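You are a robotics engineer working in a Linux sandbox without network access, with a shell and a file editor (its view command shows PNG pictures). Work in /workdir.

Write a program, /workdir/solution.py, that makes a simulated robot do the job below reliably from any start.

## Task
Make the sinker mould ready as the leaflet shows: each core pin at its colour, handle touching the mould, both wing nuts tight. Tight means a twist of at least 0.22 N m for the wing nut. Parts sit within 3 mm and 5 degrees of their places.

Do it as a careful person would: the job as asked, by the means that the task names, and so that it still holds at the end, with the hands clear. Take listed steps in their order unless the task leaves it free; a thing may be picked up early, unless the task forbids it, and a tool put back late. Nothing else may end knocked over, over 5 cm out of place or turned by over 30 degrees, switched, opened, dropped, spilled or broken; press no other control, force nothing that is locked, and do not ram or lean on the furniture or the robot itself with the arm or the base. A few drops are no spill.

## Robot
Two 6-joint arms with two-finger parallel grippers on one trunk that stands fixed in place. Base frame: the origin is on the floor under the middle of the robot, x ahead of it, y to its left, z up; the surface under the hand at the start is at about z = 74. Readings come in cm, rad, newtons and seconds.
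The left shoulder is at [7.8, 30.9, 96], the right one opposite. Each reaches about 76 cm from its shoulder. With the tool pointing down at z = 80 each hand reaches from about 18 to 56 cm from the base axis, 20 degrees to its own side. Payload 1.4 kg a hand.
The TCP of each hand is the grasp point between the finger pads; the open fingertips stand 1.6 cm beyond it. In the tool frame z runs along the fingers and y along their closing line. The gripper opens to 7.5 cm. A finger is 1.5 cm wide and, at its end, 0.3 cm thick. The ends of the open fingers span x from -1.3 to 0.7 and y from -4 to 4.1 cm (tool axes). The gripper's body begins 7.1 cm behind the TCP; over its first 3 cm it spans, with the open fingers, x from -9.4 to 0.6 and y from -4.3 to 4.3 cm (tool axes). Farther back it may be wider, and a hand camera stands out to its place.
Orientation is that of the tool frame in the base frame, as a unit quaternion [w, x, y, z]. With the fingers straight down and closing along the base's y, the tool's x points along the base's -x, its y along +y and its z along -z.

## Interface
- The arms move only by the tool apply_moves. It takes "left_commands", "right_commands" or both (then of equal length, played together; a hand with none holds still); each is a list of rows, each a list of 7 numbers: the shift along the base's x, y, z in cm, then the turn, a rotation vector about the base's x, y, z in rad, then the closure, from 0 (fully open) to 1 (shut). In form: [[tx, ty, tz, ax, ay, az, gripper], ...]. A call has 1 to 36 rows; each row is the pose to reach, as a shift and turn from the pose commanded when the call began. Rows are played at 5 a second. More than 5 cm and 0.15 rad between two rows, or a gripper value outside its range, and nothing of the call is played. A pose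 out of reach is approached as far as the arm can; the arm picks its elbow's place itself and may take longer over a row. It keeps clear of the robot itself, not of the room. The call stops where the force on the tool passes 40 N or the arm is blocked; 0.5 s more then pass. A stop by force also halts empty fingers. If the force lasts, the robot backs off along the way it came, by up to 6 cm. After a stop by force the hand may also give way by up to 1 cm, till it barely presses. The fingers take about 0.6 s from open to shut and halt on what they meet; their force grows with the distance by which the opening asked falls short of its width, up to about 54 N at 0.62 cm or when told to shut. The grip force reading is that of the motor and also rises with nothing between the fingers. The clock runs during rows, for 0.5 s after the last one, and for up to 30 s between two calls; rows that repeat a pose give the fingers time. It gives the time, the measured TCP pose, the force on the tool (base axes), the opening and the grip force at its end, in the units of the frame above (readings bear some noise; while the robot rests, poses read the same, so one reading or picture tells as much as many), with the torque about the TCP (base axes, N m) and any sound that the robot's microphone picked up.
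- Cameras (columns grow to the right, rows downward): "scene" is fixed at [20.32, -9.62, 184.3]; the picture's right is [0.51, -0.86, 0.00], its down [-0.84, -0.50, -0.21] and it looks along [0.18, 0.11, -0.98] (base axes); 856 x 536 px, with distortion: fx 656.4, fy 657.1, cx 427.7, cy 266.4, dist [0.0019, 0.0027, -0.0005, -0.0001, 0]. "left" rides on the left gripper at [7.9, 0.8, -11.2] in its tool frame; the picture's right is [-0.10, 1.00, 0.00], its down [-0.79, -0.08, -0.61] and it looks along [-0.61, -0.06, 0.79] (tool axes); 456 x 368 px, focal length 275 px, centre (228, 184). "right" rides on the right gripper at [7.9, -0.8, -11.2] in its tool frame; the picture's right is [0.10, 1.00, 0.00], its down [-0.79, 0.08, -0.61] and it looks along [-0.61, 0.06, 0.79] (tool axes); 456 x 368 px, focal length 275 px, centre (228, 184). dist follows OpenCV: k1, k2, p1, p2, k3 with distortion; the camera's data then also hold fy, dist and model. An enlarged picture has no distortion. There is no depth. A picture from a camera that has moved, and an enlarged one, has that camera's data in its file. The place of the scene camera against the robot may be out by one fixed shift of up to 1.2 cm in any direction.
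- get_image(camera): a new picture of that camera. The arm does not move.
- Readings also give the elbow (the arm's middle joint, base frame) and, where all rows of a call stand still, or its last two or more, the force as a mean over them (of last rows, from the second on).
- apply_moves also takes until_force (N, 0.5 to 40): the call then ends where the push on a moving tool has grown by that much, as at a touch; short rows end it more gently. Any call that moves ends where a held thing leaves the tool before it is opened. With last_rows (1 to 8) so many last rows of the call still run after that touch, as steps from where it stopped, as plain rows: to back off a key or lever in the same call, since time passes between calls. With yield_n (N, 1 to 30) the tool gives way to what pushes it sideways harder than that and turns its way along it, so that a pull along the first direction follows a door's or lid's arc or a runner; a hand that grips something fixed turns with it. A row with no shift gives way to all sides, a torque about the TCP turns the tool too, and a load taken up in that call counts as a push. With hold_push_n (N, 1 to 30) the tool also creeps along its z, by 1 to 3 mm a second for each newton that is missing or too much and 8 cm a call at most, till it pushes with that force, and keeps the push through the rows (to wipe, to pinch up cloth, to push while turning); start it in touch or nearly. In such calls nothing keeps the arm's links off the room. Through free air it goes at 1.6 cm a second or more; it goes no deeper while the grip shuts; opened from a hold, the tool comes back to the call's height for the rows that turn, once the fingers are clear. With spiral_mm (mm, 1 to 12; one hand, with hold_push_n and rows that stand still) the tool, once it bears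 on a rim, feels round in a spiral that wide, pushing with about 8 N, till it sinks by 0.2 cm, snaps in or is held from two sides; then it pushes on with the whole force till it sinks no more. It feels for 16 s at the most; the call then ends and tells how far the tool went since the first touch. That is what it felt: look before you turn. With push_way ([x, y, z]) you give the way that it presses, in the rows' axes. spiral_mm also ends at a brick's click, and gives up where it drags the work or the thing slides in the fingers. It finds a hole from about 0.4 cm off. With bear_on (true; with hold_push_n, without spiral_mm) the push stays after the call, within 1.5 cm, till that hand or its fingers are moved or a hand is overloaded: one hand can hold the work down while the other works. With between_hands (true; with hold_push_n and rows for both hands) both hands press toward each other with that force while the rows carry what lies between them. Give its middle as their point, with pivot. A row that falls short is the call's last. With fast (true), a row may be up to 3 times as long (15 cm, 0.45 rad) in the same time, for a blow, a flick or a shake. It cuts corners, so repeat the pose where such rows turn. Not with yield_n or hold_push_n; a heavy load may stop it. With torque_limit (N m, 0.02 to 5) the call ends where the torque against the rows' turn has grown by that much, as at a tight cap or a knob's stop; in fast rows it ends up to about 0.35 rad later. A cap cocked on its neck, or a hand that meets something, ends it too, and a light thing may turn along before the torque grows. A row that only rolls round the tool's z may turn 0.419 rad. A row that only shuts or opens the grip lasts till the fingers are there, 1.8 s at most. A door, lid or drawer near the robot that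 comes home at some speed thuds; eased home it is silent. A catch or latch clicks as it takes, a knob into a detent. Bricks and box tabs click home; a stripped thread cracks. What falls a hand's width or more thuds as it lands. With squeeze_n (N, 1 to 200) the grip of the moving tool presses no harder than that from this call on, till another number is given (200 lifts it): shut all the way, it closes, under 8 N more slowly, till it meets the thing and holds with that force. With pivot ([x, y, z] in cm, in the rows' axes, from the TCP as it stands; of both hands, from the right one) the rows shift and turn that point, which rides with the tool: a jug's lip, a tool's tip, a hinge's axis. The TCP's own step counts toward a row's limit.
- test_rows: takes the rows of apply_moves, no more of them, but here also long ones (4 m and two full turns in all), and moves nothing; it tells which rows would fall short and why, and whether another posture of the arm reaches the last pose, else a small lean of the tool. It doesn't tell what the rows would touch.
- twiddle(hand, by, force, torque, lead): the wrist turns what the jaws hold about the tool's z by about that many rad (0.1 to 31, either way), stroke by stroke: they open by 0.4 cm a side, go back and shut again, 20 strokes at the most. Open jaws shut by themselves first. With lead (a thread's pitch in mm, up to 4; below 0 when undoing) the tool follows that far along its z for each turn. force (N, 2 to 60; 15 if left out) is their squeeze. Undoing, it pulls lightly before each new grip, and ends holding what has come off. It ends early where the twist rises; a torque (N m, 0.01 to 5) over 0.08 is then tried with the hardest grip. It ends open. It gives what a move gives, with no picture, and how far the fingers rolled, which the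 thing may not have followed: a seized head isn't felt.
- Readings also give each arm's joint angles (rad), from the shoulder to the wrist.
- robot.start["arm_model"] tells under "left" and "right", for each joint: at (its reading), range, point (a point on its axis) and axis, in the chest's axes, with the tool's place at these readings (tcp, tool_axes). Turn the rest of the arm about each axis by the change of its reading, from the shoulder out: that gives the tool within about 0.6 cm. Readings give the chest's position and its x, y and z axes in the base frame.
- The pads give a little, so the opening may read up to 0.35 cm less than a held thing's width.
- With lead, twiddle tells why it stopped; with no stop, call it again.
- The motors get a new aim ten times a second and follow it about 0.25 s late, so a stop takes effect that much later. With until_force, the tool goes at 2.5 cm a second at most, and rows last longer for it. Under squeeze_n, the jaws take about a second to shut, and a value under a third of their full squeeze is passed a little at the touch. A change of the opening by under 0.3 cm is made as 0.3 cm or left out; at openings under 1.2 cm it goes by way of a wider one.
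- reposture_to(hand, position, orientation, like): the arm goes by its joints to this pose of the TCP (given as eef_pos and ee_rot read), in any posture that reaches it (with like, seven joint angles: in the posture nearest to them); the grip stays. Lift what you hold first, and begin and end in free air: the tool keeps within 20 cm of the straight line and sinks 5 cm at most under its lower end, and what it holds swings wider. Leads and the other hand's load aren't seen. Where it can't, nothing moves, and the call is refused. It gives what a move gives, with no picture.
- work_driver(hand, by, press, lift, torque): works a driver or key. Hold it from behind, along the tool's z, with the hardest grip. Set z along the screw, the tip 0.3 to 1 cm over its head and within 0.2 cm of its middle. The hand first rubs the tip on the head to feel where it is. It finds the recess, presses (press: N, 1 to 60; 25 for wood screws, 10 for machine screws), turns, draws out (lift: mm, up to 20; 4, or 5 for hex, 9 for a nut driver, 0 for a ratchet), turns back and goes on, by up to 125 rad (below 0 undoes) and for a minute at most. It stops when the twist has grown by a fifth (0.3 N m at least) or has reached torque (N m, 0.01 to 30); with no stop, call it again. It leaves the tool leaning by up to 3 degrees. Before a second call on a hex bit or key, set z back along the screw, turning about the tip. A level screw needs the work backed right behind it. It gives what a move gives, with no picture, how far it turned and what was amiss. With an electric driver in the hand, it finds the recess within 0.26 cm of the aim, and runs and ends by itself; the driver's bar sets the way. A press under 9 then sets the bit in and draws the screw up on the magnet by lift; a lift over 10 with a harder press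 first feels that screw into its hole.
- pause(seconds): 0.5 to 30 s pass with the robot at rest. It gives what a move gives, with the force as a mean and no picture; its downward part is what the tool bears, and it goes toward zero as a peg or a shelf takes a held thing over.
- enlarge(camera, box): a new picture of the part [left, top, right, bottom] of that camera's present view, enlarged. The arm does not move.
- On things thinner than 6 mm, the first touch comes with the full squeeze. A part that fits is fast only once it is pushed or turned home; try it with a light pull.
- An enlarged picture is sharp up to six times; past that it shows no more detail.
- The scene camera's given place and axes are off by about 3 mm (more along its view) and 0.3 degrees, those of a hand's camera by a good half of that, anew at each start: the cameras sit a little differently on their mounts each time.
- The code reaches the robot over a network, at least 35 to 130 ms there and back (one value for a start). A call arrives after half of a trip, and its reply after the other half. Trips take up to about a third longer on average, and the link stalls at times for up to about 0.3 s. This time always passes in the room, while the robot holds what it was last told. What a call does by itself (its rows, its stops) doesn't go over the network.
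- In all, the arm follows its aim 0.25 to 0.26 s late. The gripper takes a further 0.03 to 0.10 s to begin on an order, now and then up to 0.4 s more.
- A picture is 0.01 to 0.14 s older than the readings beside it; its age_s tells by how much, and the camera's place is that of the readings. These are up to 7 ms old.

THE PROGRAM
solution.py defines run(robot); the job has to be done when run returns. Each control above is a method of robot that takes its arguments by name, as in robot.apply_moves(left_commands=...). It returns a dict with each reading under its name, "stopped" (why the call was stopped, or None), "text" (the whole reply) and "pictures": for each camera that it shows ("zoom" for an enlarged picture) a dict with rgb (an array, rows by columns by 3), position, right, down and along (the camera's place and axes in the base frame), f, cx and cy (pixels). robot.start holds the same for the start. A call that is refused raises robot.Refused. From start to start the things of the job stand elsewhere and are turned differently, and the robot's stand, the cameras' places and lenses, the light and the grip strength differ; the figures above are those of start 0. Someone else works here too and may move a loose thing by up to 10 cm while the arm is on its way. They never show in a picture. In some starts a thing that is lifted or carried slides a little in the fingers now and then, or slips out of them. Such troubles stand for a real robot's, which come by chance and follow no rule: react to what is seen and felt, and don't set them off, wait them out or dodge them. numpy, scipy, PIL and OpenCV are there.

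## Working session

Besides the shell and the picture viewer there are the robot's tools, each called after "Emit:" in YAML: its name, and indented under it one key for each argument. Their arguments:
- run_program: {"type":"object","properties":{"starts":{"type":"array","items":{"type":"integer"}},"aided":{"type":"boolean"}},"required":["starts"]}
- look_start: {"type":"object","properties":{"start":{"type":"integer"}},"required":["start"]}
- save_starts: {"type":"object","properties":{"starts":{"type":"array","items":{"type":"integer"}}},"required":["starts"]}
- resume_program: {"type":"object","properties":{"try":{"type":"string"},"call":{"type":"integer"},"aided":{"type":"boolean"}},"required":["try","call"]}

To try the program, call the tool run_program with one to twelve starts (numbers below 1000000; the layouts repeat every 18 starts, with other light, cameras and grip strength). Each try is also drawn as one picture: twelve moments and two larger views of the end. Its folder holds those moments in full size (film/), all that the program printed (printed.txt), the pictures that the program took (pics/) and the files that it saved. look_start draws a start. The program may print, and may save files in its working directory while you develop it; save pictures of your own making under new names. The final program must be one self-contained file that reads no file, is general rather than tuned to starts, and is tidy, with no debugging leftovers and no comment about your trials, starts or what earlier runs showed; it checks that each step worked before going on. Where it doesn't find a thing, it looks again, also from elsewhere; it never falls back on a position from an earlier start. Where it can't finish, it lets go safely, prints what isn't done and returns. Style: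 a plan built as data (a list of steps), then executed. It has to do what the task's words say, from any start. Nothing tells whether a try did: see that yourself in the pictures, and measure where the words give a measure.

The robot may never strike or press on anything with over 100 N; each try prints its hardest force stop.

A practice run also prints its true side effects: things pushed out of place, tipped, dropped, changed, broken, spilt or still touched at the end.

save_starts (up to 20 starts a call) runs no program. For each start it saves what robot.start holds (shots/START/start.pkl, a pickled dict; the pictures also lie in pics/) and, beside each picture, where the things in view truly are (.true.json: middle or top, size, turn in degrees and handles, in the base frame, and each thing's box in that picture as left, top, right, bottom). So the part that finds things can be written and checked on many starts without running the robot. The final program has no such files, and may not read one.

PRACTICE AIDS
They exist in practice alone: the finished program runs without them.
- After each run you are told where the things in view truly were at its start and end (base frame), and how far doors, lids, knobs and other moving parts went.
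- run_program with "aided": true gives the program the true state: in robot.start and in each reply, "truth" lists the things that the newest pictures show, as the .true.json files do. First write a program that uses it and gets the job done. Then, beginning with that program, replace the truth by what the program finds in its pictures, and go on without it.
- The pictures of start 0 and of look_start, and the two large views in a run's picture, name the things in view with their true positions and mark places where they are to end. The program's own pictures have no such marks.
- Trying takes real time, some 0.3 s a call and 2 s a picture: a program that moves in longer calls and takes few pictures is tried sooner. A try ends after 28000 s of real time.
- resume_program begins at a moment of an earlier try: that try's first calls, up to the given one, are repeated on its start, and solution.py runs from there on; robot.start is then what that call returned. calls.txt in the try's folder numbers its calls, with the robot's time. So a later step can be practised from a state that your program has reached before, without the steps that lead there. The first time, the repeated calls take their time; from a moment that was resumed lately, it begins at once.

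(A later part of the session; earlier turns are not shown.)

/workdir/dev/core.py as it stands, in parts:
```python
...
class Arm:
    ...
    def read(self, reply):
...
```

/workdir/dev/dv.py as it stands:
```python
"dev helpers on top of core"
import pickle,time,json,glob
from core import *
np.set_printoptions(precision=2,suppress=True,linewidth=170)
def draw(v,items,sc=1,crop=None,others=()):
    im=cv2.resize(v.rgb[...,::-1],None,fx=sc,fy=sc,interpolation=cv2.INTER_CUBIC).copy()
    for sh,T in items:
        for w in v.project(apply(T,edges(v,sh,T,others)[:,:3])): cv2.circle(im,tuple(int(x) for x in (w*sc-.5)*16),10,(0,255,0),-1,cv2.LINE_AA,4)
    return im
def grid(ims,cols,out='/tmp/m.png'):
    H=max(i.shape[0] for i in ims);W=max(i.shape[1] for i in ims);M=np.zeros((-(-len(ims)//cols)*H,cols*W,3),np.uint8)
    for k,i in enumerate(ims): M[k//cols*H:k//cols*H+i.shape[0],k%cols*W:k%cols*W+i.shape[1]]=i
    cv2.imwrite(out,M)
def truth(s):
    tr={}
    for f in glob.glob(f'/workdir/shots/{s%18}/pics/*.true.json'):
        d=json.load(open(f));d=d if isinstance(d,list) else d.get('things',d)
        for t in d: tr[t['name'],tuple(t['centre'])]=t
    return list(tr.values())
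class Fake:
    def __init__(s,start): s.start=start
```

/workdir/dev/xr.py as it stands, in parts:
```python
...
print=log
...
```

```bash
cd /workdir/dev; W=170 ./L 025 | head -230
```

```text
[14 9s] < locate True 
[24 18s] < locate True 
[49 33s] < locate True 
[93 57s] recognise [38.22  1.92 73.95] -> ('dowel', array([37.63,  2.91, 75.38]), 1, 6) cpu 3.3
[108 69s] recognise [ 46.79 -35.29  75.11] -> ('nut', array([ 45.47, -36.01,  75.74]), 2, 47) cpu 3.4
[114 76s] recognise [ 49.44 -50.69  73.95] -> ('nut', array([ 49.9 , -50.89,  74.56]), 2, -167) cpu 3.6
[114 76s] < take_stock ['blue', 'red', 'yellow', 'red', 'blue', 'yellow']
   top [ 56.  -36.4  76.9] tilt 0 yaw -89
   washer [ 46.9 -26.5  76.1] tilt 0 yaw -90
   washer [ 47.  -31.5  76.1] tilt 0 yaw -89
   dowel [56.  27.5 76.6] tilt 0 yaw -90
   dowel [37.7  2.9 75.4] tilt 1 yaw 6
   nut [ 45.4 -36.   75.7] tilt 2 yaw 47
   nut [ 49.9 -50.9  74.6] tilt 2 yaw -167 cpu 20
[114 76s] CHECKPOINT before left dowel in its hole
[114 77s] < plan_route dowel [56.  27.5 76.6] tilt 0 yaw -90 left cost 0.5 lean 16 w 1.0 open 3.4 rel 2.4 goal lean 0 goal lean 16 stop None 
[138 88s] < pick w 0.84 held [ 0.3  -0.    2.05] vs plan [ 0.02 -0.    0.2   0.    0.01  0.01] 
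[167 101s] < align [-9.67  1.68  1.61] z-axis [ 0.   -0.01  1.  ] F [-0.1  0.5 -1.1] [([-9.63, 1.45, 1.8], 1, 183)] 
[172 106s] < touched sunk 0.22 [-9.91  1.15  1.4 ] z-axis [0.01 0.   1.  ] F [-5.2  3.4  4.2] [([-9.85, 1.17, 1.4], 1, 183)] 
[198 117s] < align [-9.65  1.68  1.66] z-axis [0.02 0.   1.  ] F [ 0.1 -1.4  0.6] [([-9.61, 1.65, 1.8], 1, 181)] 
[203 122s] < engage [-9.75  1.67  0.72] z-axis [0.02 0.01 1.  ] F [-1.5  1.1  2.5] [([-9.72, 1.56, 0.8], 1, 181)] 
[209 124s] < on_seat dowel True [([-9.82, 1.57, -0.2], 0, 193)] 
[209 124s] CHECKPOINT before right dowel in its hole
[209 125s] < plan_route dowel [37.6  3.  75.4] tilt 1 yaw 6 right cost 0.4 lean 8 w 1.0 open 3.4 rel 2.4 goal lean 0 goal lean 8 stop None 
[225 134s] < pick w 0.84 held [0.08 0.02 1.81] vs plan [-0.05  0.02 -0.01  0.    0.02 -0.  ] 
[252 148s] < align [9.76 1.77 1.83] z-axis [-0.  0.  1.] F [-6.2 -2.8 -0.3] [([9.96, 1.65, 2.1], 1, 118)] 
[258 156s] < touched sunk 0.29 [10.44  0.59  1.4 ] z-axis [-0.02  0.04  1.  ] F [-5.9 -1.7  4.3] [([10.47, 0.6, 1.4], 2, 118)] 
[284 167s] < align [9.73 1.79 1.75] z-axis [0.01 0.   1.  ] F [ 0.5 -0.7 -0.3] [([9.77, 1.76, 1.9], 2, 117)] 
[289 172s] < touched sunk 0.28 [9.99 1.46 1.4 ] z-axis [-0.02 -0.    1.  ] F [-9.5 -3.6  4.2] [([9.95, 1.45, 1.4], 1, 117)] 
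[311 180s] < align [9.73 1.81 1.77] z-axis [-0. -0.  1.] F [-1.7 -0.5  0. ] [([9.87, 1.75, 2.0], 2, 117)] 
[316 184s] < engage [9.79 1.7  0.58] z-axis [-0.01  0.01  1.  ] F [-0.4  1.3  2. ] [([9.86, 1.65, 0.8], 2, 117)] 
[322 187s] < on_seat dowel True [([9.76, 1.56, -0.2], 0, 118)] 
[322 187s] CHECKPOINT before blue pin in groove 1
[322 187s] < plan_route blue pin [44.3 25.3 76.9] tilt 90 yaw -90 left cost 1.0 lean 8 w 1.4 open 3.8 rel 2.8 goal lean 0 goal lean 8 stop None 
[337 196s] < pick w 1.36 held [-1.31 -0.    1.49] vs plan [-0.05 -0.    0.08 -0.    0.01  0.  ] 
[354 205s] < align [-7.4  -3.01  0.35] z-axis [ 0.  1. -0.] F [ 0.6 -0.2 -0.4] [([-7.37, -1.46, 0.4], 2, 0)] 
[366 213s] < on_seat blue pin True [([-7.45, -1.15, 0.0], 0, 0)] 
[366 213s] CHECKPOINT before red pin in groove 2
[366 213s] < plan_route red pin [44.2 28.9 76.9] tilt 91 yaw -90 left cost 1.1 lean 16 w 1.4 open 3.8 rel 2.8 goal lean 0 goal lean 17 stop None 
[385 221s] < pick w 1.36 held [-1.13 -0.01  1.68] vs plan [-0.03 -0.01  0.03  0.   -0.01  0.01] 
[396 226s] < align [-4.38 -2.92  0.56] z-axis [-0.  1.  0.] F [ 2.  -0.8 -0.1] [([-4.35, -1.32, 0.6], 2, 0)] 
[408 234s] < on_seat red pin True [([-4.44, -1.21, 0.0], 0, 1)] 
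[408 234s] CHECKPOINT before yellow pin in groove 3
[408 234s] < plan_route yellow pin [44.2 32.5 76.9] tilt 91 yaw -89 left cost 1.3 lean 16 w 1.4 open 3.8 rel 2.8 goal lean 0 goal lean 17 stop None 
[426 242s] < pick w 1.36 held [-1.15 -0.    1.57] vs plan [-0.06 -0.   -0.09  0.   -0.01 -0.  ] 
[442 250s] < align [-1.4  -2.95  0.41] z-axis [0.   1.   0.01] F [-3.5  2.3 -0.2] [([-1.34, -1.38, 0.5], 2, 0)] 
[454 258s] < on_seat yellow pin True [([-1.52, -1.16, 0.0], 0, 0)] 
[454 258s] CHECKPOINT before red pin in groove 4
[454 258s] < plan_route red pin [44.4 14.5 76.9] tilt 91 yaw -90 left cost 1.8 lean 24 w 1.4 open 3.8 rel 2.8 goal lean 0 goal lean 25 stop None 
[469 265s] < pick w 1.36 held [-1.02  0.    1.84] vs plan [-0.07  0.    0.    0.    0.01  0.01] 
[479 270s] < align [ 1.62 -3.02  0.44] z-axis [-0.    1.   -0.01] F [ 3.3 -4.2  0.1] [([1.67, -1.34, 0.4], 1, 0)] 
[491 279s] < on_seat red pin True [([1.58, -1.23, 0.0], 0, 0)] 
[491 279s] CHECKPOINT before blue pin in groove 5
[491 279s] < plan_route blue pin [44.3 21.7 76.8] tilt 90 yaw -89 left cost 2.6 lean 16 w 1.4 open 3.8 rel 2.8 goal lean 0 goal lean 22 stop None 
[513 288s] < pick w 1.36 held [-1.14 -0.    1.55] vs plan [-0.04 -0.   -0.07  0.   -0.    0.  ] 
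[531 296s] < align [ 4.57 -2.99  0.39] z-axis [ 0.    1.   -0.01] F [-3.8  3.2 -0.9] [([4.58, -1.4, 0.4], 16, 0)] 
[543 305s] < on_seat blue pin True [([4.5, -1.19, 0.0], 18, 0)] 
[543 305s] CHECKPOINT before yellow pin in groove 6
[543 306s] < plan_route yellow pin [44.4 18.1 76.9] tilt 91 yaw -90 right cost 2.7 lean 34 w 1.4 open 3.8 rel 2.8 goal lean 0 goal lean 17 stop None 
[561 315s] < pick w 1.36 held [-1.09  0.03  1.64] vs plan [ 0.01  0.03 -0.    0.    0.    0.01] 
[581 324s] < align [ 7.39 -2.91  0.55] z-axis [0.   1.   0.01] F [-0.1 -0.4  0.4] [([7.39, -1.34, 0.6], 31, -1)] 
[593 333s] < on_seat yellow pin True [([7.51, -1.15, 0.0], 31, 0)] 
[593 333s] CHECKPOINT before top on the mould
[593 333s] < plan_route top [ 56.  -36.3  76.9] tilt 0 yaw -89 right cost 1.9 lean 0 w 5.6 open 7.5 rel 7.0 goal lean 0 goal lean 0 stop None 
[605 339s] < pick w 5.58 held [-0.1   0.02  1.65] vs plan [-0.09  0.02 -0.1   0.   -0.01  0.01] 
[608 341s] < on_seat dowel None [([-9.82, 1.57, -0.2], 0, 193)] 
[609 342s] < on_seat dowel None [([9.76, 1.56, -0.2], 0, 118)] 
[610 342s] < on_seat blue pin None [([-7.45, -1.15, 0.0], 0, 0)] 
[611 342s] < on_seat red pin True [([-4.44, -1.21, 0.0], 0, 1)] 
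[612 342s] < on_seat yellow pin True [([-1.52, -1.16, 0.0], 0, 0)] 
[613 343s] < on_seat red pin True [([1.58, -1.23, 0.0], 0, 0)] 
[614 343s] < on_seat blue pin None [([4.5, -1.19, 0.0], 20, -1)] 
[615 343s] < on_seat yellow pin None [([7.51, -1.15, 0.0], 31, 0)] 
[626 348s] < align [-0.1   0.13  3.87] z-axis [-0.01 -0.    1.  ] F [-5.4 -1.9 -5.7] [([-0.11, 0.12, 4.6], 1, 0)] 
[631 358s] < engage [0.11 0.   1.93] z-axis [-0.02  0.02  1.  ] F [ 1.   1.1 -2.9] [([0.08, 0.0, 2.6], 3, 0)] 
[634 364s] < sink [-0.21 -0.12  0.64] z-axis [0.   0.01 1.  ] F [-4.1 -1.7  0. ] [([-0.02, -0.09, 1.5], 1, 0)] 
[639 367s] < on_seat top False [([-0.02, 0.01, 1.1], 7, 0)] 
[641 368s] < on_seat top False [([-0.02, 0.01, 1.1], 7, 0)] 
[643 369s] < on_seat top False [([-0.02, 0.01, 1.1], 7, 0)] 
[645 370s] < on_seat top False [([-0.02, 0.01, 1.1], 7, 0)] 
[651 377s] recognise [50.85 -4.54 77.  ] -> ('top', array([50.85, -4.51, 78.1 ]), 7, -86) cpu 4.3
[651 377s] top on the mould: not as it should be: top on the mould
[655 379s] < recover None 
[655 379s] CHECKPOINT before top on the mould
[655 380s] < plan_route top [50.8 -4.5 78.1] tilt 7 yaw -86 right cost 2.8 lean 14 w 5.6 open 7.5 rel 7.0 goal lean 0 goal lean 12 stop None 
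[667 387s] < pick w 5.6 held [-0.06  0.    1.89] vs plan [ 0.17  0.    0.06 -0.   -0.02 -0.02] 
[670 388s] < on_seat dowel None [([-9.81, 1.67, -0.2], 0, 191)] 
[671 388s] < on_seat dowel None [([9.86, 1.55, -0.2], 0, 124)] 
[672 388s] < on_seat blue pin None [([-7.54, -1.14, 0.0], 0, 0)] 
[673 389s] < on_seat red pin False [([-4.44, -1.21, 0.0], 0, 1)] 
[682 394s] < set_down ['top [ 31.6 -18.   74.8] tilt 1 yaw -73'] 
[682 394s] < put_aside None 
[685 396s] < on_seat dowel True [([-9.81, 1.67, -0.2], 0, 191)] 
[686 397s] < on_seat dowel None [([9.86, 1.55, -0.2], 0, 124)] 
[689 398s] < on_seat dowel True [([9.86, 1.55, -0.2], 0, 124)] 
[690 398s] < on_seat blue pin True [([-7.54, -1.14, 0.0], 0, 0)] 
[691 399s] < on_seat red pin True [([-4.44, -1.21, 0.0], 0, 1)] 
[692 399s] < on_seat yellow pin True [([-1.52, -1.16, 0.0], 0, 0)] 
[693 399s] < on_seat red pin True [([1.48, -1.23, 0.0], 0, 1)] 
[694 399s] < on_seat blue pin True [([4.5, -1.19, 0.0], 21, 0)] 
[695 400s] < on_seat yellow pin True [([7.51, -1.15, 0.0], 34, 0)] 
[695 400s] top on the mould: red pin in groove 2 had to be looked at again
[699 401s] < recover None 
[699 401s] CHECKPOINT before top on the mould
[699 401s] < plan_route top [ 31.6 -18.   74.8] tilt 1 yaw -73 right cost 2.1 lean 16 w 5.6 open 7.5 rel 7.0 goal lean 0 goal lean 15 stop None 
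[711 407s] < pick w 5.58 held [0.38 0.01 1.91] vs plan [0.06 0.01 0.07 0.01 0.   0.01] 
[714 410s] < on_seat dowel None [([-9.81, 1.67, -0.2], 0, 191)] 
[715 410s] < on_seat dowel None [([9.86, 1.55, -0.2], 0, 124)] 
[716 410s] < on_seat blue pin None [([-7.54, -1.14, 0.0], 0, 0)] 
[717 410s] < on_seat red pin None [([-4.44, -1.21, 0.0], 0, 1)] 
[718 411s] < on_seat yellow pin None [([-1.52, -1.16, 0.0], 0, 0)] 
[719 411s] < on_seat red pin None [([1.48, -1.23, 0.0], 0, 1)] 
[720 411s] < on_seat blue pin None [([4.5, -1.19, 0.0], 21, 0)] 
[721 411s] < on_seat yellow pin None [([7.51, -1.15, 0.0], 34, 0)] 
[743 422s] < align [-0.08  0.11  3.81] z-axis [0. 0. 1.] F [ 6.7  3.5 -4.1] [([-0.11, 0.12, 4.5], 0, 0)] 
[748 430s] < engage [0.16 0.04 2.29] z-axis [-0.01  0.01  1.  ] F [-0.6  0.4 -3.3] [([0.08, 0.0, 3.0], 1, 0)] 
[751 437s] < sink [ 0.14 -0.05  0.63] z-axis [-0.  0.  1.] F [-4.3 -2.6 -0.2] [([0.07, -0.1, 1.4], 0, 0)] 
[756 440s] < on_seat top False [([0.08, 0.0, 1.0], 7, 0)] 
[758 442s] < on_seat top False [([0.08, 0.0, 1.0], 7, 0)] 
[760 443s] < on_seat top False [([0.08, 0.0, 1.0], 7, 0)] 
[762 444s] < on_seat top False [([0.08, 0.0, 1.0], 7, 0)] 
[768 451s] recognise [50.87 -4.51 77.  ] -> ('top', array([50.88, -4.59, 78.08]), 7, -86) cpu 4.4
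[768 451s] top on the mould: not as it should be: top on the mould
[772 453s] < recover None 
[772 453s] CHECKPOINT before top on the mould
[772 453s] < plan_route top [50.9 -4.6 78.1] tilt 7 yaw -86 right cost 2.7 lean 14 w 5.6 open 7.5 rel 7.0 goal lean 0 goal lean 12 stop None 
[786 460s] < pick w 5.6 held [-0.1   0.02  1.86] vs plan [ 0.13  0.02  0.02  0.   -0.03  0.02] 
[789 462s] < on_seat dowel None [([-9.82, 1.57, -0.2], 0, 191)] 
[790 462s] < on_seat dowel None [([9.86, 1.55, -0.2], 0, 124)] 
[791 462s] < on_seat blue pin None [([-7.45, -1.15, 0.0], 0, -1)] 
[792 462s] < on_seat red pin False [([-4.44, -1.21, 0.0], 0, 0)] 
[801 468s] < set_down ['top [ 31.9 -18.   74.7] tilt 0 yaw -76'] 
[801 468s] < put_aside None 
[804 470s] < on_seat dowel True [([-9.82, 1.57, -0.2], 0, 191)] 
[805 470s] < on_seat dowel None [([9.86, 1.55, -0.2], 0, 124)] 
[808 472s] < on_seat dowel True [([9.86, 1.55, -0.2], 0, 124)] 
[809 472s] < on_seat blue pin True [([-7.45, -1.15, 0.0], 0, -1)] 
[810 472s] < on_seat red pin True [([-4.44, -1.21, 0.0], 0, 0)] 
[811 472s] < on_seat yellow pin True [([-1.42, -1.17, 0.0], 0, 0)] 
[812 473s] < on_seat red pin True [([1.58, -1.23, 0.0], 0, 0)] 
[813 473s] < on_seat blue pin True [([4.5, -1.19, 0.0], 20, 0)] 
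[814 473s] < on_seat yellow pin True [([7.6, -1.26, 0.0], 40, 0)] 
[814 473s] top on the mould: red pin in groove 2 had to be looked at again
[818 474s] < recover None 
[818 474s] CHECKPOINT before top on the mould
[818 475s] < plan_route top [ 31.9 -18.   74.7] tilt 0 yaw -76 right cost 2.1 lean 16 w 5.6 open 7.5 rel 7.0 goal lean 0 goal lean 16 stop None 
[836 482s] < pick w 5.56 held [0.37 0.01 1.78] vs plan [ 0.05  0.01 -0.06  0.    0.01 -0.  ] 
[839 485s] < on_seat dowel None [([-9.82, 1.57, -0.2], 0, 191)] 
[840 485s] < on_seat dowel None [([9.86, 1.55, -0.2], 0, 124)] 
[841 485s] < on_seat blue pin None [([-7.45, -1.15, 0.0], 0, -1)] 
[842 485s] < on_seat red pin None [([-4.44, -1.21, 0.0], 0, 0)] 
[843 486s] < on_seat yellow pin None [([-1.42, -1.17, 0.0], 0, 0)] 
[844 486s] < on_seat red pin None [([1.58, -1.23, 0.0], 0, 0)] 
[845 486s] < on_seat blue pin None [([4.5, -1.19, 0.0], 20, 0)] 
[846 486s] < on_seat yellow pin None [([7.6, -1.26, 0.0], 40, 0)] 
[858 491s] < align [-0.07  0.15  3.76] z-axis [ 0. -0.  1.] F [-1.7 -1.7 -5.8] [([-0.21, 0.13, 4.6], 1, 0)] 
[864 502s] < engage [ 0.19 -0.03  2.45] z-axis [-0.02  0.01  1.  ] F [ 4.1  1.5 -2.3] [([0.08, 0.0, 3.2], 1, 0)] 
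[867 504s] < sink [ 0.08 -0.01  0.67] z-axis [-0.01 -0.    1.  ] F [ 9.   5.5 -4. ] [([-0.02, 0.01, 1.4], 1, 0)] 
[872 506s] < on_seat top False [([-0.02, 0.01, 1.0], 7, 0)] 
[874 508s] < on_seat top False [([-0.02, 0.01, 1.0], 7, 0)] 
[876 509s] < on_seat top False [([-0.02, 0.01, 1.0], 7, 0)] 
[878 510s] < on_seat top False [([-0.02, 0.01, 1.0], 7, 0)] 
[884 516s] recognise [50.88 -4.49 77.  ] -> ('top', array([50.89, -4.47, 78.05]), 7, -86) cpu 4.0
[884 516s] top on the mould: not as it should be: top on the mould
[888 518s] < recover None 
[888 518s] CHECKPOINT before top on the mould
[888 518s] < plan_route top [50.9 -4.5 78. ] tilt 7 yaw -86 right cost 2.7 lean 14 w 5.6 open 7.5 rel 7.0 goal lean 0 goal lean 12 stop None 
[899 524s] < pick w 5.6 held [-0.25  0.01  1.91] vs plan [-0.01  0.01  0.08  0.   -0.03 -0.01] 
[902 525s] < on_seat dowel None [([-9.82, 1.57, -0.2], 0, 191)] 
[903 526s] < on_seat dowel None [([9.86, 1.55, -0.2], 0, 123)] 
[904 526s] < on_seat blue pin None [([-7.54, -1.14, 0.0], 0, 0)] 
[905 526s] < on_seat red pin True [([-4.44, -1.21, 0.0], 0, 0)] 
[906 526s] < on_seat yellow pin True [([-1.53, -1.26, 0.0], 0, 0)] 
[907 527s] < on_seat red pin None [([1.48, -1.23, 0.0], 0, 0)] 
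[908 527s] < on_seat blue pin None [([4.5, -1.19, 0.0], 20, 0)] 
[909 527s] < on_seat yellow pin None [([7.49, -1.35, 0.0], 40, -1)] 
[925 535s] < align [-0.04  0.12  3.72] z-axis [0.   0.01 1.  ] F [ 2.3  0.  -5.4] [([-0.11, 0.12, 4.5], 1, 0)] 
[930 544s] < engage [0.14 0.08 2.07] z-axis [-0.03  0.02  1.  ] F [-5.5 -2.3 -3.4] [([0.09, 0.1, 2.8], 3, 0)] 
[933 551s] < sink [-0.19 -0.15  0.55] z-axis [0.01 0.01 1.  ] F [-3.6 -2.3 -0.3] [([-0.02, -0.09, 1.4], 0, 0)] 
[938 553s] < on_seat top True [([-0.02, 0.01, 1.0], 7, 0)] 
[938 553s] CHECKPOINT before left washer on its stud
[938 554s] < plan_route washer [ 46.9 -26.5  76.1] tilt 0 yaw -89 right cost 1.8 lean 30 w 2.2 open 4.6 rel 3.6 goal lean 0 goal lean 30 stop None 
[955 561s] < pick w 2.16 held [0.28 0.01 1.27] vs plan [ 0.11  0.01  0.11 -0.    0.   -0.  ] 
[970 571s] < align [-11.49  -0.53   3.92] z-axis [-0.  0.  1.] F [ 0.  -0.2 -0.6] [([-11.41, -0.6, 3.9], 1, 210)] 
[975 578s] < engage [-11.36  -0.68   2.82] z-axis [-0.01  0.01  1.  ] F [-5.1 -3.7  0.7] [([-11.31, -0.61, 2.8], 0, 210)] 
[981 581s] < on_seat washer False [([-11.31, -0.61, 2.0], 7, 210)] 
[984 582s] < on_seat washer False [([-11.31, -0.61, 2.0], 7, 210)] 
[987 583s] < on_seat washer False [([-11.31, -0.61, 2.0], 7, 210)] 
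[990 585s] < on_seat washer False [([-11.31, -0.61, 2.0], 7, 210)] 
[996 587s] recognise [49.39  6.83 78.4 ] -> ('washer', array([49.37,  6.78, 79.13]), 8, 9) cpu 0.2
[996 587s] left washer on its stud: not as it should be: left washer on its stud
[1000 589s] < recover None 
[1000 589s] CHECKPOINT before left washer on its stud
[1000 590s] < plan_route washer [49.4  6.8 79.1] tilt 8 yaw 9 left cost 0.8 lean 9 w 2.2 open 4.6 rel 3.6 goal lean 0 goal lean 15 stop None 
[1023 607s] < pick w 2.14 held [ 0.11 -0.    1.24] vs plan [ 0.08 -0.    0.16  0.01  0.03  0.01] 
[1041 617s] < align [-11.31  -0.5    3.88] z-axis [-0.    0.01  1.  ] F [-0.7 -0.7 -0.9] [([-11.2, -0.52, 3.8], 7, 206)] 
[1046 625s] < engage [-11.43  -0.59   2.58] z-axis [0.01 0.02 1.  ] F [-2.1  1.   1.9] [([-11.41, -0.6, 2.5], 6, 206)] 
[1052 628s] < on_seat washer True [([-11.41, -0.6, 1.6], 0, 207)] 
[1052 628s] CHECKPOINT before right washer on its stud
[1052 628s] < plan_route washer [ 47.  -31.5  76.1] tilt 0 yaw -89 right cost 0.4 lean 8 w 2.2 open 4.6 rel 3.6 goal lean 0 goal lean 8 stop None 
[1071 637s] < pick w 2.14 held [0.08 0.01 1.15] vs plan [0.05 0.01 0.07 0.02 0.02 0.  ] 
[1085 645s] < align [11.36 -0.45  3.91] z-axis [-0.01  0.01  1.  ] F [ 1.1 -0.2 -0.4] [([11.38, -0.49, 3.9], 1, 181)] 
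[1090 653s] < engage [11.45 -0.58  2.68] z-axis [-0.01  0.02  1.  ] F [-3.3 -0.6  1.5] [([11.47, -0.59, 2.7], 1, 181)] 
[1096 656s] < on_seat washer True [([11.47, -0.59, 1.6], 0, 181)] 
[1096 656s] CHECKPOINT before left nut on its stud
[1096 656s] < plan_route nut [ 45.4 -36.   75.7] tilt 2 yaw 47 right cost 2.6 lean 24 w 1.7 open 4.1 rel 3.1 goal lean 0 goal lean 25 stop None 
[1111 663s] < pick w 1.56 held [0.35 0.02 1.72] vs plan [-0.12  0.02 -0.05 -0.    0.    0.01] 
[1114 665s] < on_seat washer True [([-11.41, -0.6, 1.6], 0, 207)] 
[1144 678s] < align [-11.45  -0.56   3.58] z-axis [-0.01 -0.01  1.  ] F [5.4 4.7 0.6] [([-11.5, -0.49, 4.5], 2, 120)] 
[1149 685s] < engage [-11.39  -0.62   2.6 ] z-axis [-0.01  0.    1.  ] F [-2.6 -2.1  2. ] [([-11.41, -0.6, 3.5], 0, 119)] 
[1156 688s] < on_seat nut True [([-11.41, -0.6, 3.5], 0, 119)] 
[1156 688s] CHECKPOINT before right nut on its stud
[1156 688s] < plan_route nut [ 49.9 -50.9  74.6] tilt 2 yaw -167 right cost 3.5 lean 8 w 4.1 open 6.5 rel 5.5 goal lean 0 goal lean 8 stop None 
[1171 695s] < pick w 3.96 held [0.12 0.03 1.96] vs plan [-0.06  0.03 -0.07 -0.01  0.01 -0.02] 
[1174 697s] < on_seat washer True [([11.47, -0.59, 1.6], 0, 181)] 
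[1188 702s] < align [11.43 -0.53  3.58] z-axis [-0.   -0.01  1.  ] F [-1.8 -0.4 -1. ] [([11.47, -0.59, 4.6], 1, 15)] 
[1193 708s] < engage [11.38 -0.58  2.52] z-axis [-0.    0.01  1.  ] F [-9.7 -3.3  2.4] [([11.38, -0.59, 3.5], 0, 15)] 
[1200 711s] < on_seat nut True [([11.38, -0.59, 3.5], 0, 15)] 
[1200 711s] CHECKPOINT before left nut tight
[1203 712s] < on_seat washer True [([-11.41, -0.6, 1.6], 0, 207)] 
[1205 713s] < on_seat nut True [([-11.41, -0.6, 3.5], 0, 119)] 
[1213 718s] < take_hub left 192 deg lean 16 w 1.54 z 2.56 yaw 118 [([-11.41, -0.6, 3.5], 0, 119)] 
[1214 728s] < turn_nut True T [ 0.    0.04 -0.01] 
[1231 737s] < take_hub left 174 deg lean 15 w 1.56 z 2.46 yaw 108 [([-11.41, -0.6, 3.4], 0, -73)] 
[1232 746s] < turn_nut True T [-0.08  0.05  0.01] 
[1242 752s] < take_hub left 186 deg lean 14 w 1.56 z 2.39 yaw 113 [([-11.41, -0.6, 3.4], 0, 114)] 
[1243 760s] < turn_nut True T [0.08 0.23 0.09] 
[1257 769s] < take_hub left 180 deg lean 14 w 1.56 z 2.34 yaw 108 [([-11.41, -0.6, 3.3], 0, -72)] 
[1258 777s] < turn_nut True T [-0.04  0.03  0.1 ] 
[1269 784s] < take_hub left 180 deg lean 14 w 1.54 z 2.31 yaw 109 [([-11.41, -0.6, 3.3], 0, 110)] 
```

```bash
cd /workdir/dev; W=170 ./L 025 1270 | grep -v turn_nut.True | head -70; W=150 ./L 025 933 938 fix;  W=150 ./L 025 867 874 fix
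```

```text
[1280 797s] < take_hub left 180 deg lean 15 w 1.52 z 2.23 yaw 110 [([-11.41, -0.6, 3.2], 0, -70)] 
[1291 809s] < take_hub left 180 deg lean 15 w 1.56 z 2.15 yaw 111 [([-11.41, -0.6, 3.1], 0, 111)] 
[1303 824s] < take_hub left 180 deg lean 14 w 1.56 z 2.09 yaw 113 [([-11.41, -0.6, 3.1], 0, -68)] 
[1315 842s] < take_hub left 186 deg lean 14 w 1.56 z 2.02 yaw 113 [([-11.41, -0.6, 3.0], 0, 113)] 
[1327 862s] < take_hub left 180 deg lean 15 w 1.54 z 1.96 yaw 108 [([-11.41, -0.6, 2.9], 0, -72)] 
[1342 885s] < take_hub left 180 deg lean 15 w 1.54 z 1.90 yaw 109 [([-11.41, -0.6, 2.9], 0, 110)] 
[1355 908s] < take_hub left 180 deg lean 14 w 1.54 z 1.83 yaw 111 [([-11.41, -0.6, 2.8], 0, -69)] 
[1373 931s] < take_hub left 180 deg lean 14 w 1.56 z 1.77 yaw 115 [([-11.41, -0.6, 2.8], 0, 114)] 
[1374 933s]   ! apply_moves stopped in row 5 (left hand): the torque grew by the amount asked; the commanded pose is now the measured one
[1374 933s] < turn_nut False T [ 0.06 -0.12 -0.03] 
[1385 938s] < take_hub left 156 deg lean 15 w 1.56 z 1.77 yaw 104 [([-11.41, -0.6, 2.8], 0, 104)] 
[1399 964s] < twist_nut False T [-0.11  0.08  0.39] w 1.56 [([-11.41, -0.6, 2.8], 0, 97), ([11.47, -0.59, 3.5], 0, 15)] 
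[1410 971s] < take_hub left 138 deg lean 15 w 1.56 z 1.78 yaw 97 [([-11.41, -0.6, 2.8], 0, 97)] 
[1411 972s]   ! apply_moves stopped in row 4 (left hand): the torque grew by the amount asked; the commanded pose is now the measured one
[1411 972s] < turn_nut False T [ 0.01 -0.08 -0.24] 
[1422 978s] < take_hub left 144 deg lean 15 w 1.56 z 1.78 yaw 95 [([-11.41, -0.6, 2.8], 0, 97)] 
[1436 1003s] < twist_nut False T [-0.03  0.01  0.58] w 1.56 [([-11.41, -0.6, 2.8], 0, 91), ([11.47, -0.59, 3.5], 0, 15)] 
[1447 1010s] < take_hub left 132 deg lean 15 w 1.56 z 1.78 yaw 91 [([-11.41, -0.6, 2.8], 0, 91)] 
[1448 1011s]   ! apply_moves stopped in row 3 (left hand): the torque grew by the amount asked; the commanded pose is now the measured one
[1448 1011s] < turn_nut False T [-0.02 -0.1  -0.14] 
[1459 1016s] < take_hub left 138 deg lean 15 w 1.56 z 1.77 yaw 89 [([-11.41, -0.6, 2.8], 0, 91)] 
[1473 1041s] < twist_nut False T [-0.07  0.    0.64] w 1.56 [([-11.41, -0.6, 2.8], 0, 87), ([11.47, -0.59, 3.5], 0, 15)] 
[1486 1048s] < take_hub left 132 deg lean 15 w 1.56 z 1.77 yaw 87 [([-11.41, -0.6, 2.8], 0, 87)] 
[1487 1049s]   ! apply_moves stopped in row 4 (left hand): the torque grew by the amount asked; the commanded pose is now the measured one
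[1487 1049s] < turn_nut False T [-0.07 -0.1  -0.04] 
[1499 1055s] < take_hub left 132 deg lean 15 w 1.56 z 1.77 yaw 84 [([-11.41, -0.6, 2.8], 0, 87)] 
[1512 1080s] < twist_nut True T [-0.25  0.    0.67] w 1.56 [([-11.41, -0.6, 2.8], 0, 84), ([11.47, -0.59, 3.5], 0, 15)] 
[1516 1083s] CHECKPOINT before right nut tight
[1520 1085s] < on_seat washer None [([11.47, -0.59, 1.6], 0, 181)] 
[1523 1087s] < on_seat washer None [([11.47, -0.59, 1.6], 0, 181)] 
[1526 1088s] < on_seat washer None [([11.47, -0.59, 1.6], 0, 181)] 
[1532 1092s] recognise [ 51.17 -15.93  78.4 ] -> None cpu 0.4
[1532 1092s] right nut tight: not as it should be: right washer on its stud
[1536 1093s] < recover None 
[1536 1093s] CHECKPOINT before right washer on its stud
[1550 1101s] recognise [ 65.4  -27.85  73.95] -> None cpu 0.4
[1556 1104s] recognise [47.75 -8.32 74.67] -> None cpu 0.2
[1562 1108s] recognise [ 34.59 -69.84  73.95] -> None cpu 0.4
[1568 1111s] recognise [ 47.71 -69.74  73.95] -> None cpu 0.4
[1575 1116s] recognise [56.06 60.25 73.95] -> None cpu 0.5
[1590 1125s] recognise [ 66.2  -28.92  73.95] -> None cpu 0.3
[1597 1129s] recognise [53.4  60.23 73.95] -> None cpu 0.3
[1603 1133s] recognise [46.83  1.3  74.8 ] -> None cpu 0.3
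[1610 1138s] recognise [ 75.33 -39.18  73.95] -> None cpu 0.3
[1617 1142s] recognise [57.77 60.23 73.95] -> None cpu 0.3
[1634 1153s] recognise [ 80.98 -30.86  73.95] -> None cpu 0.3
[1640 1156s] recognise [ 65.21 -27.69  73.95] -> None cpu 0.3
[1646 1160s] recognise [ 25.8  -69.9   73.95] -> None cpu 0.3
[1652 1163s] recognise [ 57.89 -70.99  73.95] -> None cpu 0.4
[1658 1167s] recognise [ 68.6  -29.18  73.95] -> None cpu 0.3
[1675 1178s] recognise [56.68 59.76 73.96] -> None cpu 0.3
[1681 1181s] recognise [45.8   2.03 76.1 ] -> None cpu 0.2
[1687 1185s] recognise [67.07 59.31 73.96] -> None cpu 0.3
[1693 1189s] recognise [ 44.23 -17.37  74.68] -> None cpu 0.3
[1699 1193s] recognise [50.33 59.96 73.95] -> None cpu 0.3
[1699 1193s] right washer on its stud: a washer could not be found
[1703 1194s] < recover None 
[1703 1194s] CHECKPOINT before right washer on its stud
[1718 1203s] recognise [ 65.33 -27.99  73.95] -> None cpu 0.3
[1724 1206s] recognise [47.77 -8.45 74.66] -> None cpu 0.2
[1730 1210s] recognise [ 34.46 -69.63  73.95] -> None cpu 0.3
[1736 1214s] recognise [ 46.91 -69.72  73.95] -> None cpu 0.3
[1743 1218s] recognise [56.05 60.76 73.95] -> None cpu 0.4
[1758 1227s] recognise [ 66.03 -28.81  73.95] -> None cpu 0.3
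[1764 1230s] recognise [46.79  1.39 74.79] -> None cpu 0.4
[1771 1235s] recognise [53.3  60.06 73.95] -> None cpu 0.4
[1777 1238s] recognise [57.87 60.02 73.95] -> None cpu 0.3
[1784 1242s] recognise [ 75.84 -39.76  73.95] -> None cpu 0.3
[1800 1251s] recognise [46.72 -9.52 76.1 ] -> None cpu 0.4
[1806 1253s] recognise [ 81.17 -30.87  73.95] -> None cpu 0.3
[933 551s] < sink [-0.19 -0.15  0.55] z-axis [0.01 0.01 1.  ] F [-3.6 -2.3 -0.3] [([-0.02, -0.09, 1.4], 0, 0)] 
[938 553s]   sight q 0.95 n 235 [0.01 0.04 0.17] [ 0.4  1.5 -0.1] sd [0.02 0.02 0.08]
[938 553s] < on_seat top True [([-0.02, 0.01, 1.0], 7, 0)] 
[938 553s] CHECKPOINT before left washer on its stud
[938 554s] < plan_route washer [ 46.9 -26.5  76.1] tilt 0 yaw -89 right cost 1.8 lean 30 w 2.2 open 4.6 rel 3.6 goal lean 0 goal lean 30 stop None 
[938 554s] > pick 
[867 504s] < sink [ 0.08 -0.01  0.67] z-axis [-0.01 -0.    1.  ] F [ 9.   5.5 -4. ] [([-0.02, 0.01, 1.4], 1, 0)] 
[872 506s]   sight q 0.88 n 232 [ 0.01 -0.03  0.36] [-0.8  3.  -0.1] sd [0.02 0.04 0.05]
[872 506s] < on_seat top False [([-0.02, 0.01, 1.0], 7, 0)] 
[874 508s]   sight q 0.96 n 568 [-0.01 -0.03  0.33] [-0.2  6.1  0.2] sd [0.05 0.03 0.06]
[874 508s] < on_seat top False [([-0.02, 0.01, 1.0], 7, 0)] 
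```

```bash
cd /workdir/runs/025_start14; python - <<'E'
import glob,cv2,numpy as np,sys
sys.path.insert(0,'/workdir/dev')
from dv import grid
calls=open('calls.txt').read().split('\n')
import os
P=sorted(glob.glob('pics/*.png'),key=lambda f:int(os.path.basename(f).split('_')[0]))
idx=[i+1 for i,l in enumerate(calls) if 'get_image' in l or 'enlarge' in l]
print(len(P),len(idx),P[:5],P[-2:],calls[1518:1521])
E
```

```text
928 925 ['pics/000_scene.png', 'pics/000_left.png', 'pics/000_right.png', 'pics/007_right.png', 'pics/010_right.png'] ['pics/2052_right.png', 'pics/2053_zoom.png'] ['1519 2059.4 s get_image', '1520 2059.7 s enlarge', '1521 2062.1 s apply_moves']
```

```bash
cd /workdir/dev; cat > pc.py <<'E'
"pc.py run cols call... : montage of the pictures taken at (or just before) these calls"
import glob,cv2,sys,os
from dv import grid
d=glob.glob(f'/workdir/runs/{sys.argv[1]}_*')[0];calls=open(d+'/calls.txt').read().split('\n')
P=sorted((f for f in glob.glob(d+'/pics/*.png') if '/000_' not in f),key=lambda f:int(os.path.basename(f).split('_')[0]))
idx=[i+1 for i,l in enumerate(calls) if 'get_image' in l or 'enlarge' in l][-len(P):];ims=[]
for c in sys.argv[3:]:
    if c[0]=='o':im=cv2.imread(sorted(f for f in glob.glob(d+'/ov/*.jpg') if int(os.path.basename(f)[:4])<=int(c[1:]))[-1])[:,-456:].copy()
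    else:
        k=max(i for i,x in enumerate(idx) if x<=int(c));im=cv2.imread(P[k]);cv2.putText(im,str(idx[k]),(3,15),0,.5,(0,255,255),1)
    ims.append(im)
grid(ims,int(sys.argv[2]))
E
./r pc.py 025 3 1520 1523 1203 o1203 o938 941
```

```text
(no output)
```

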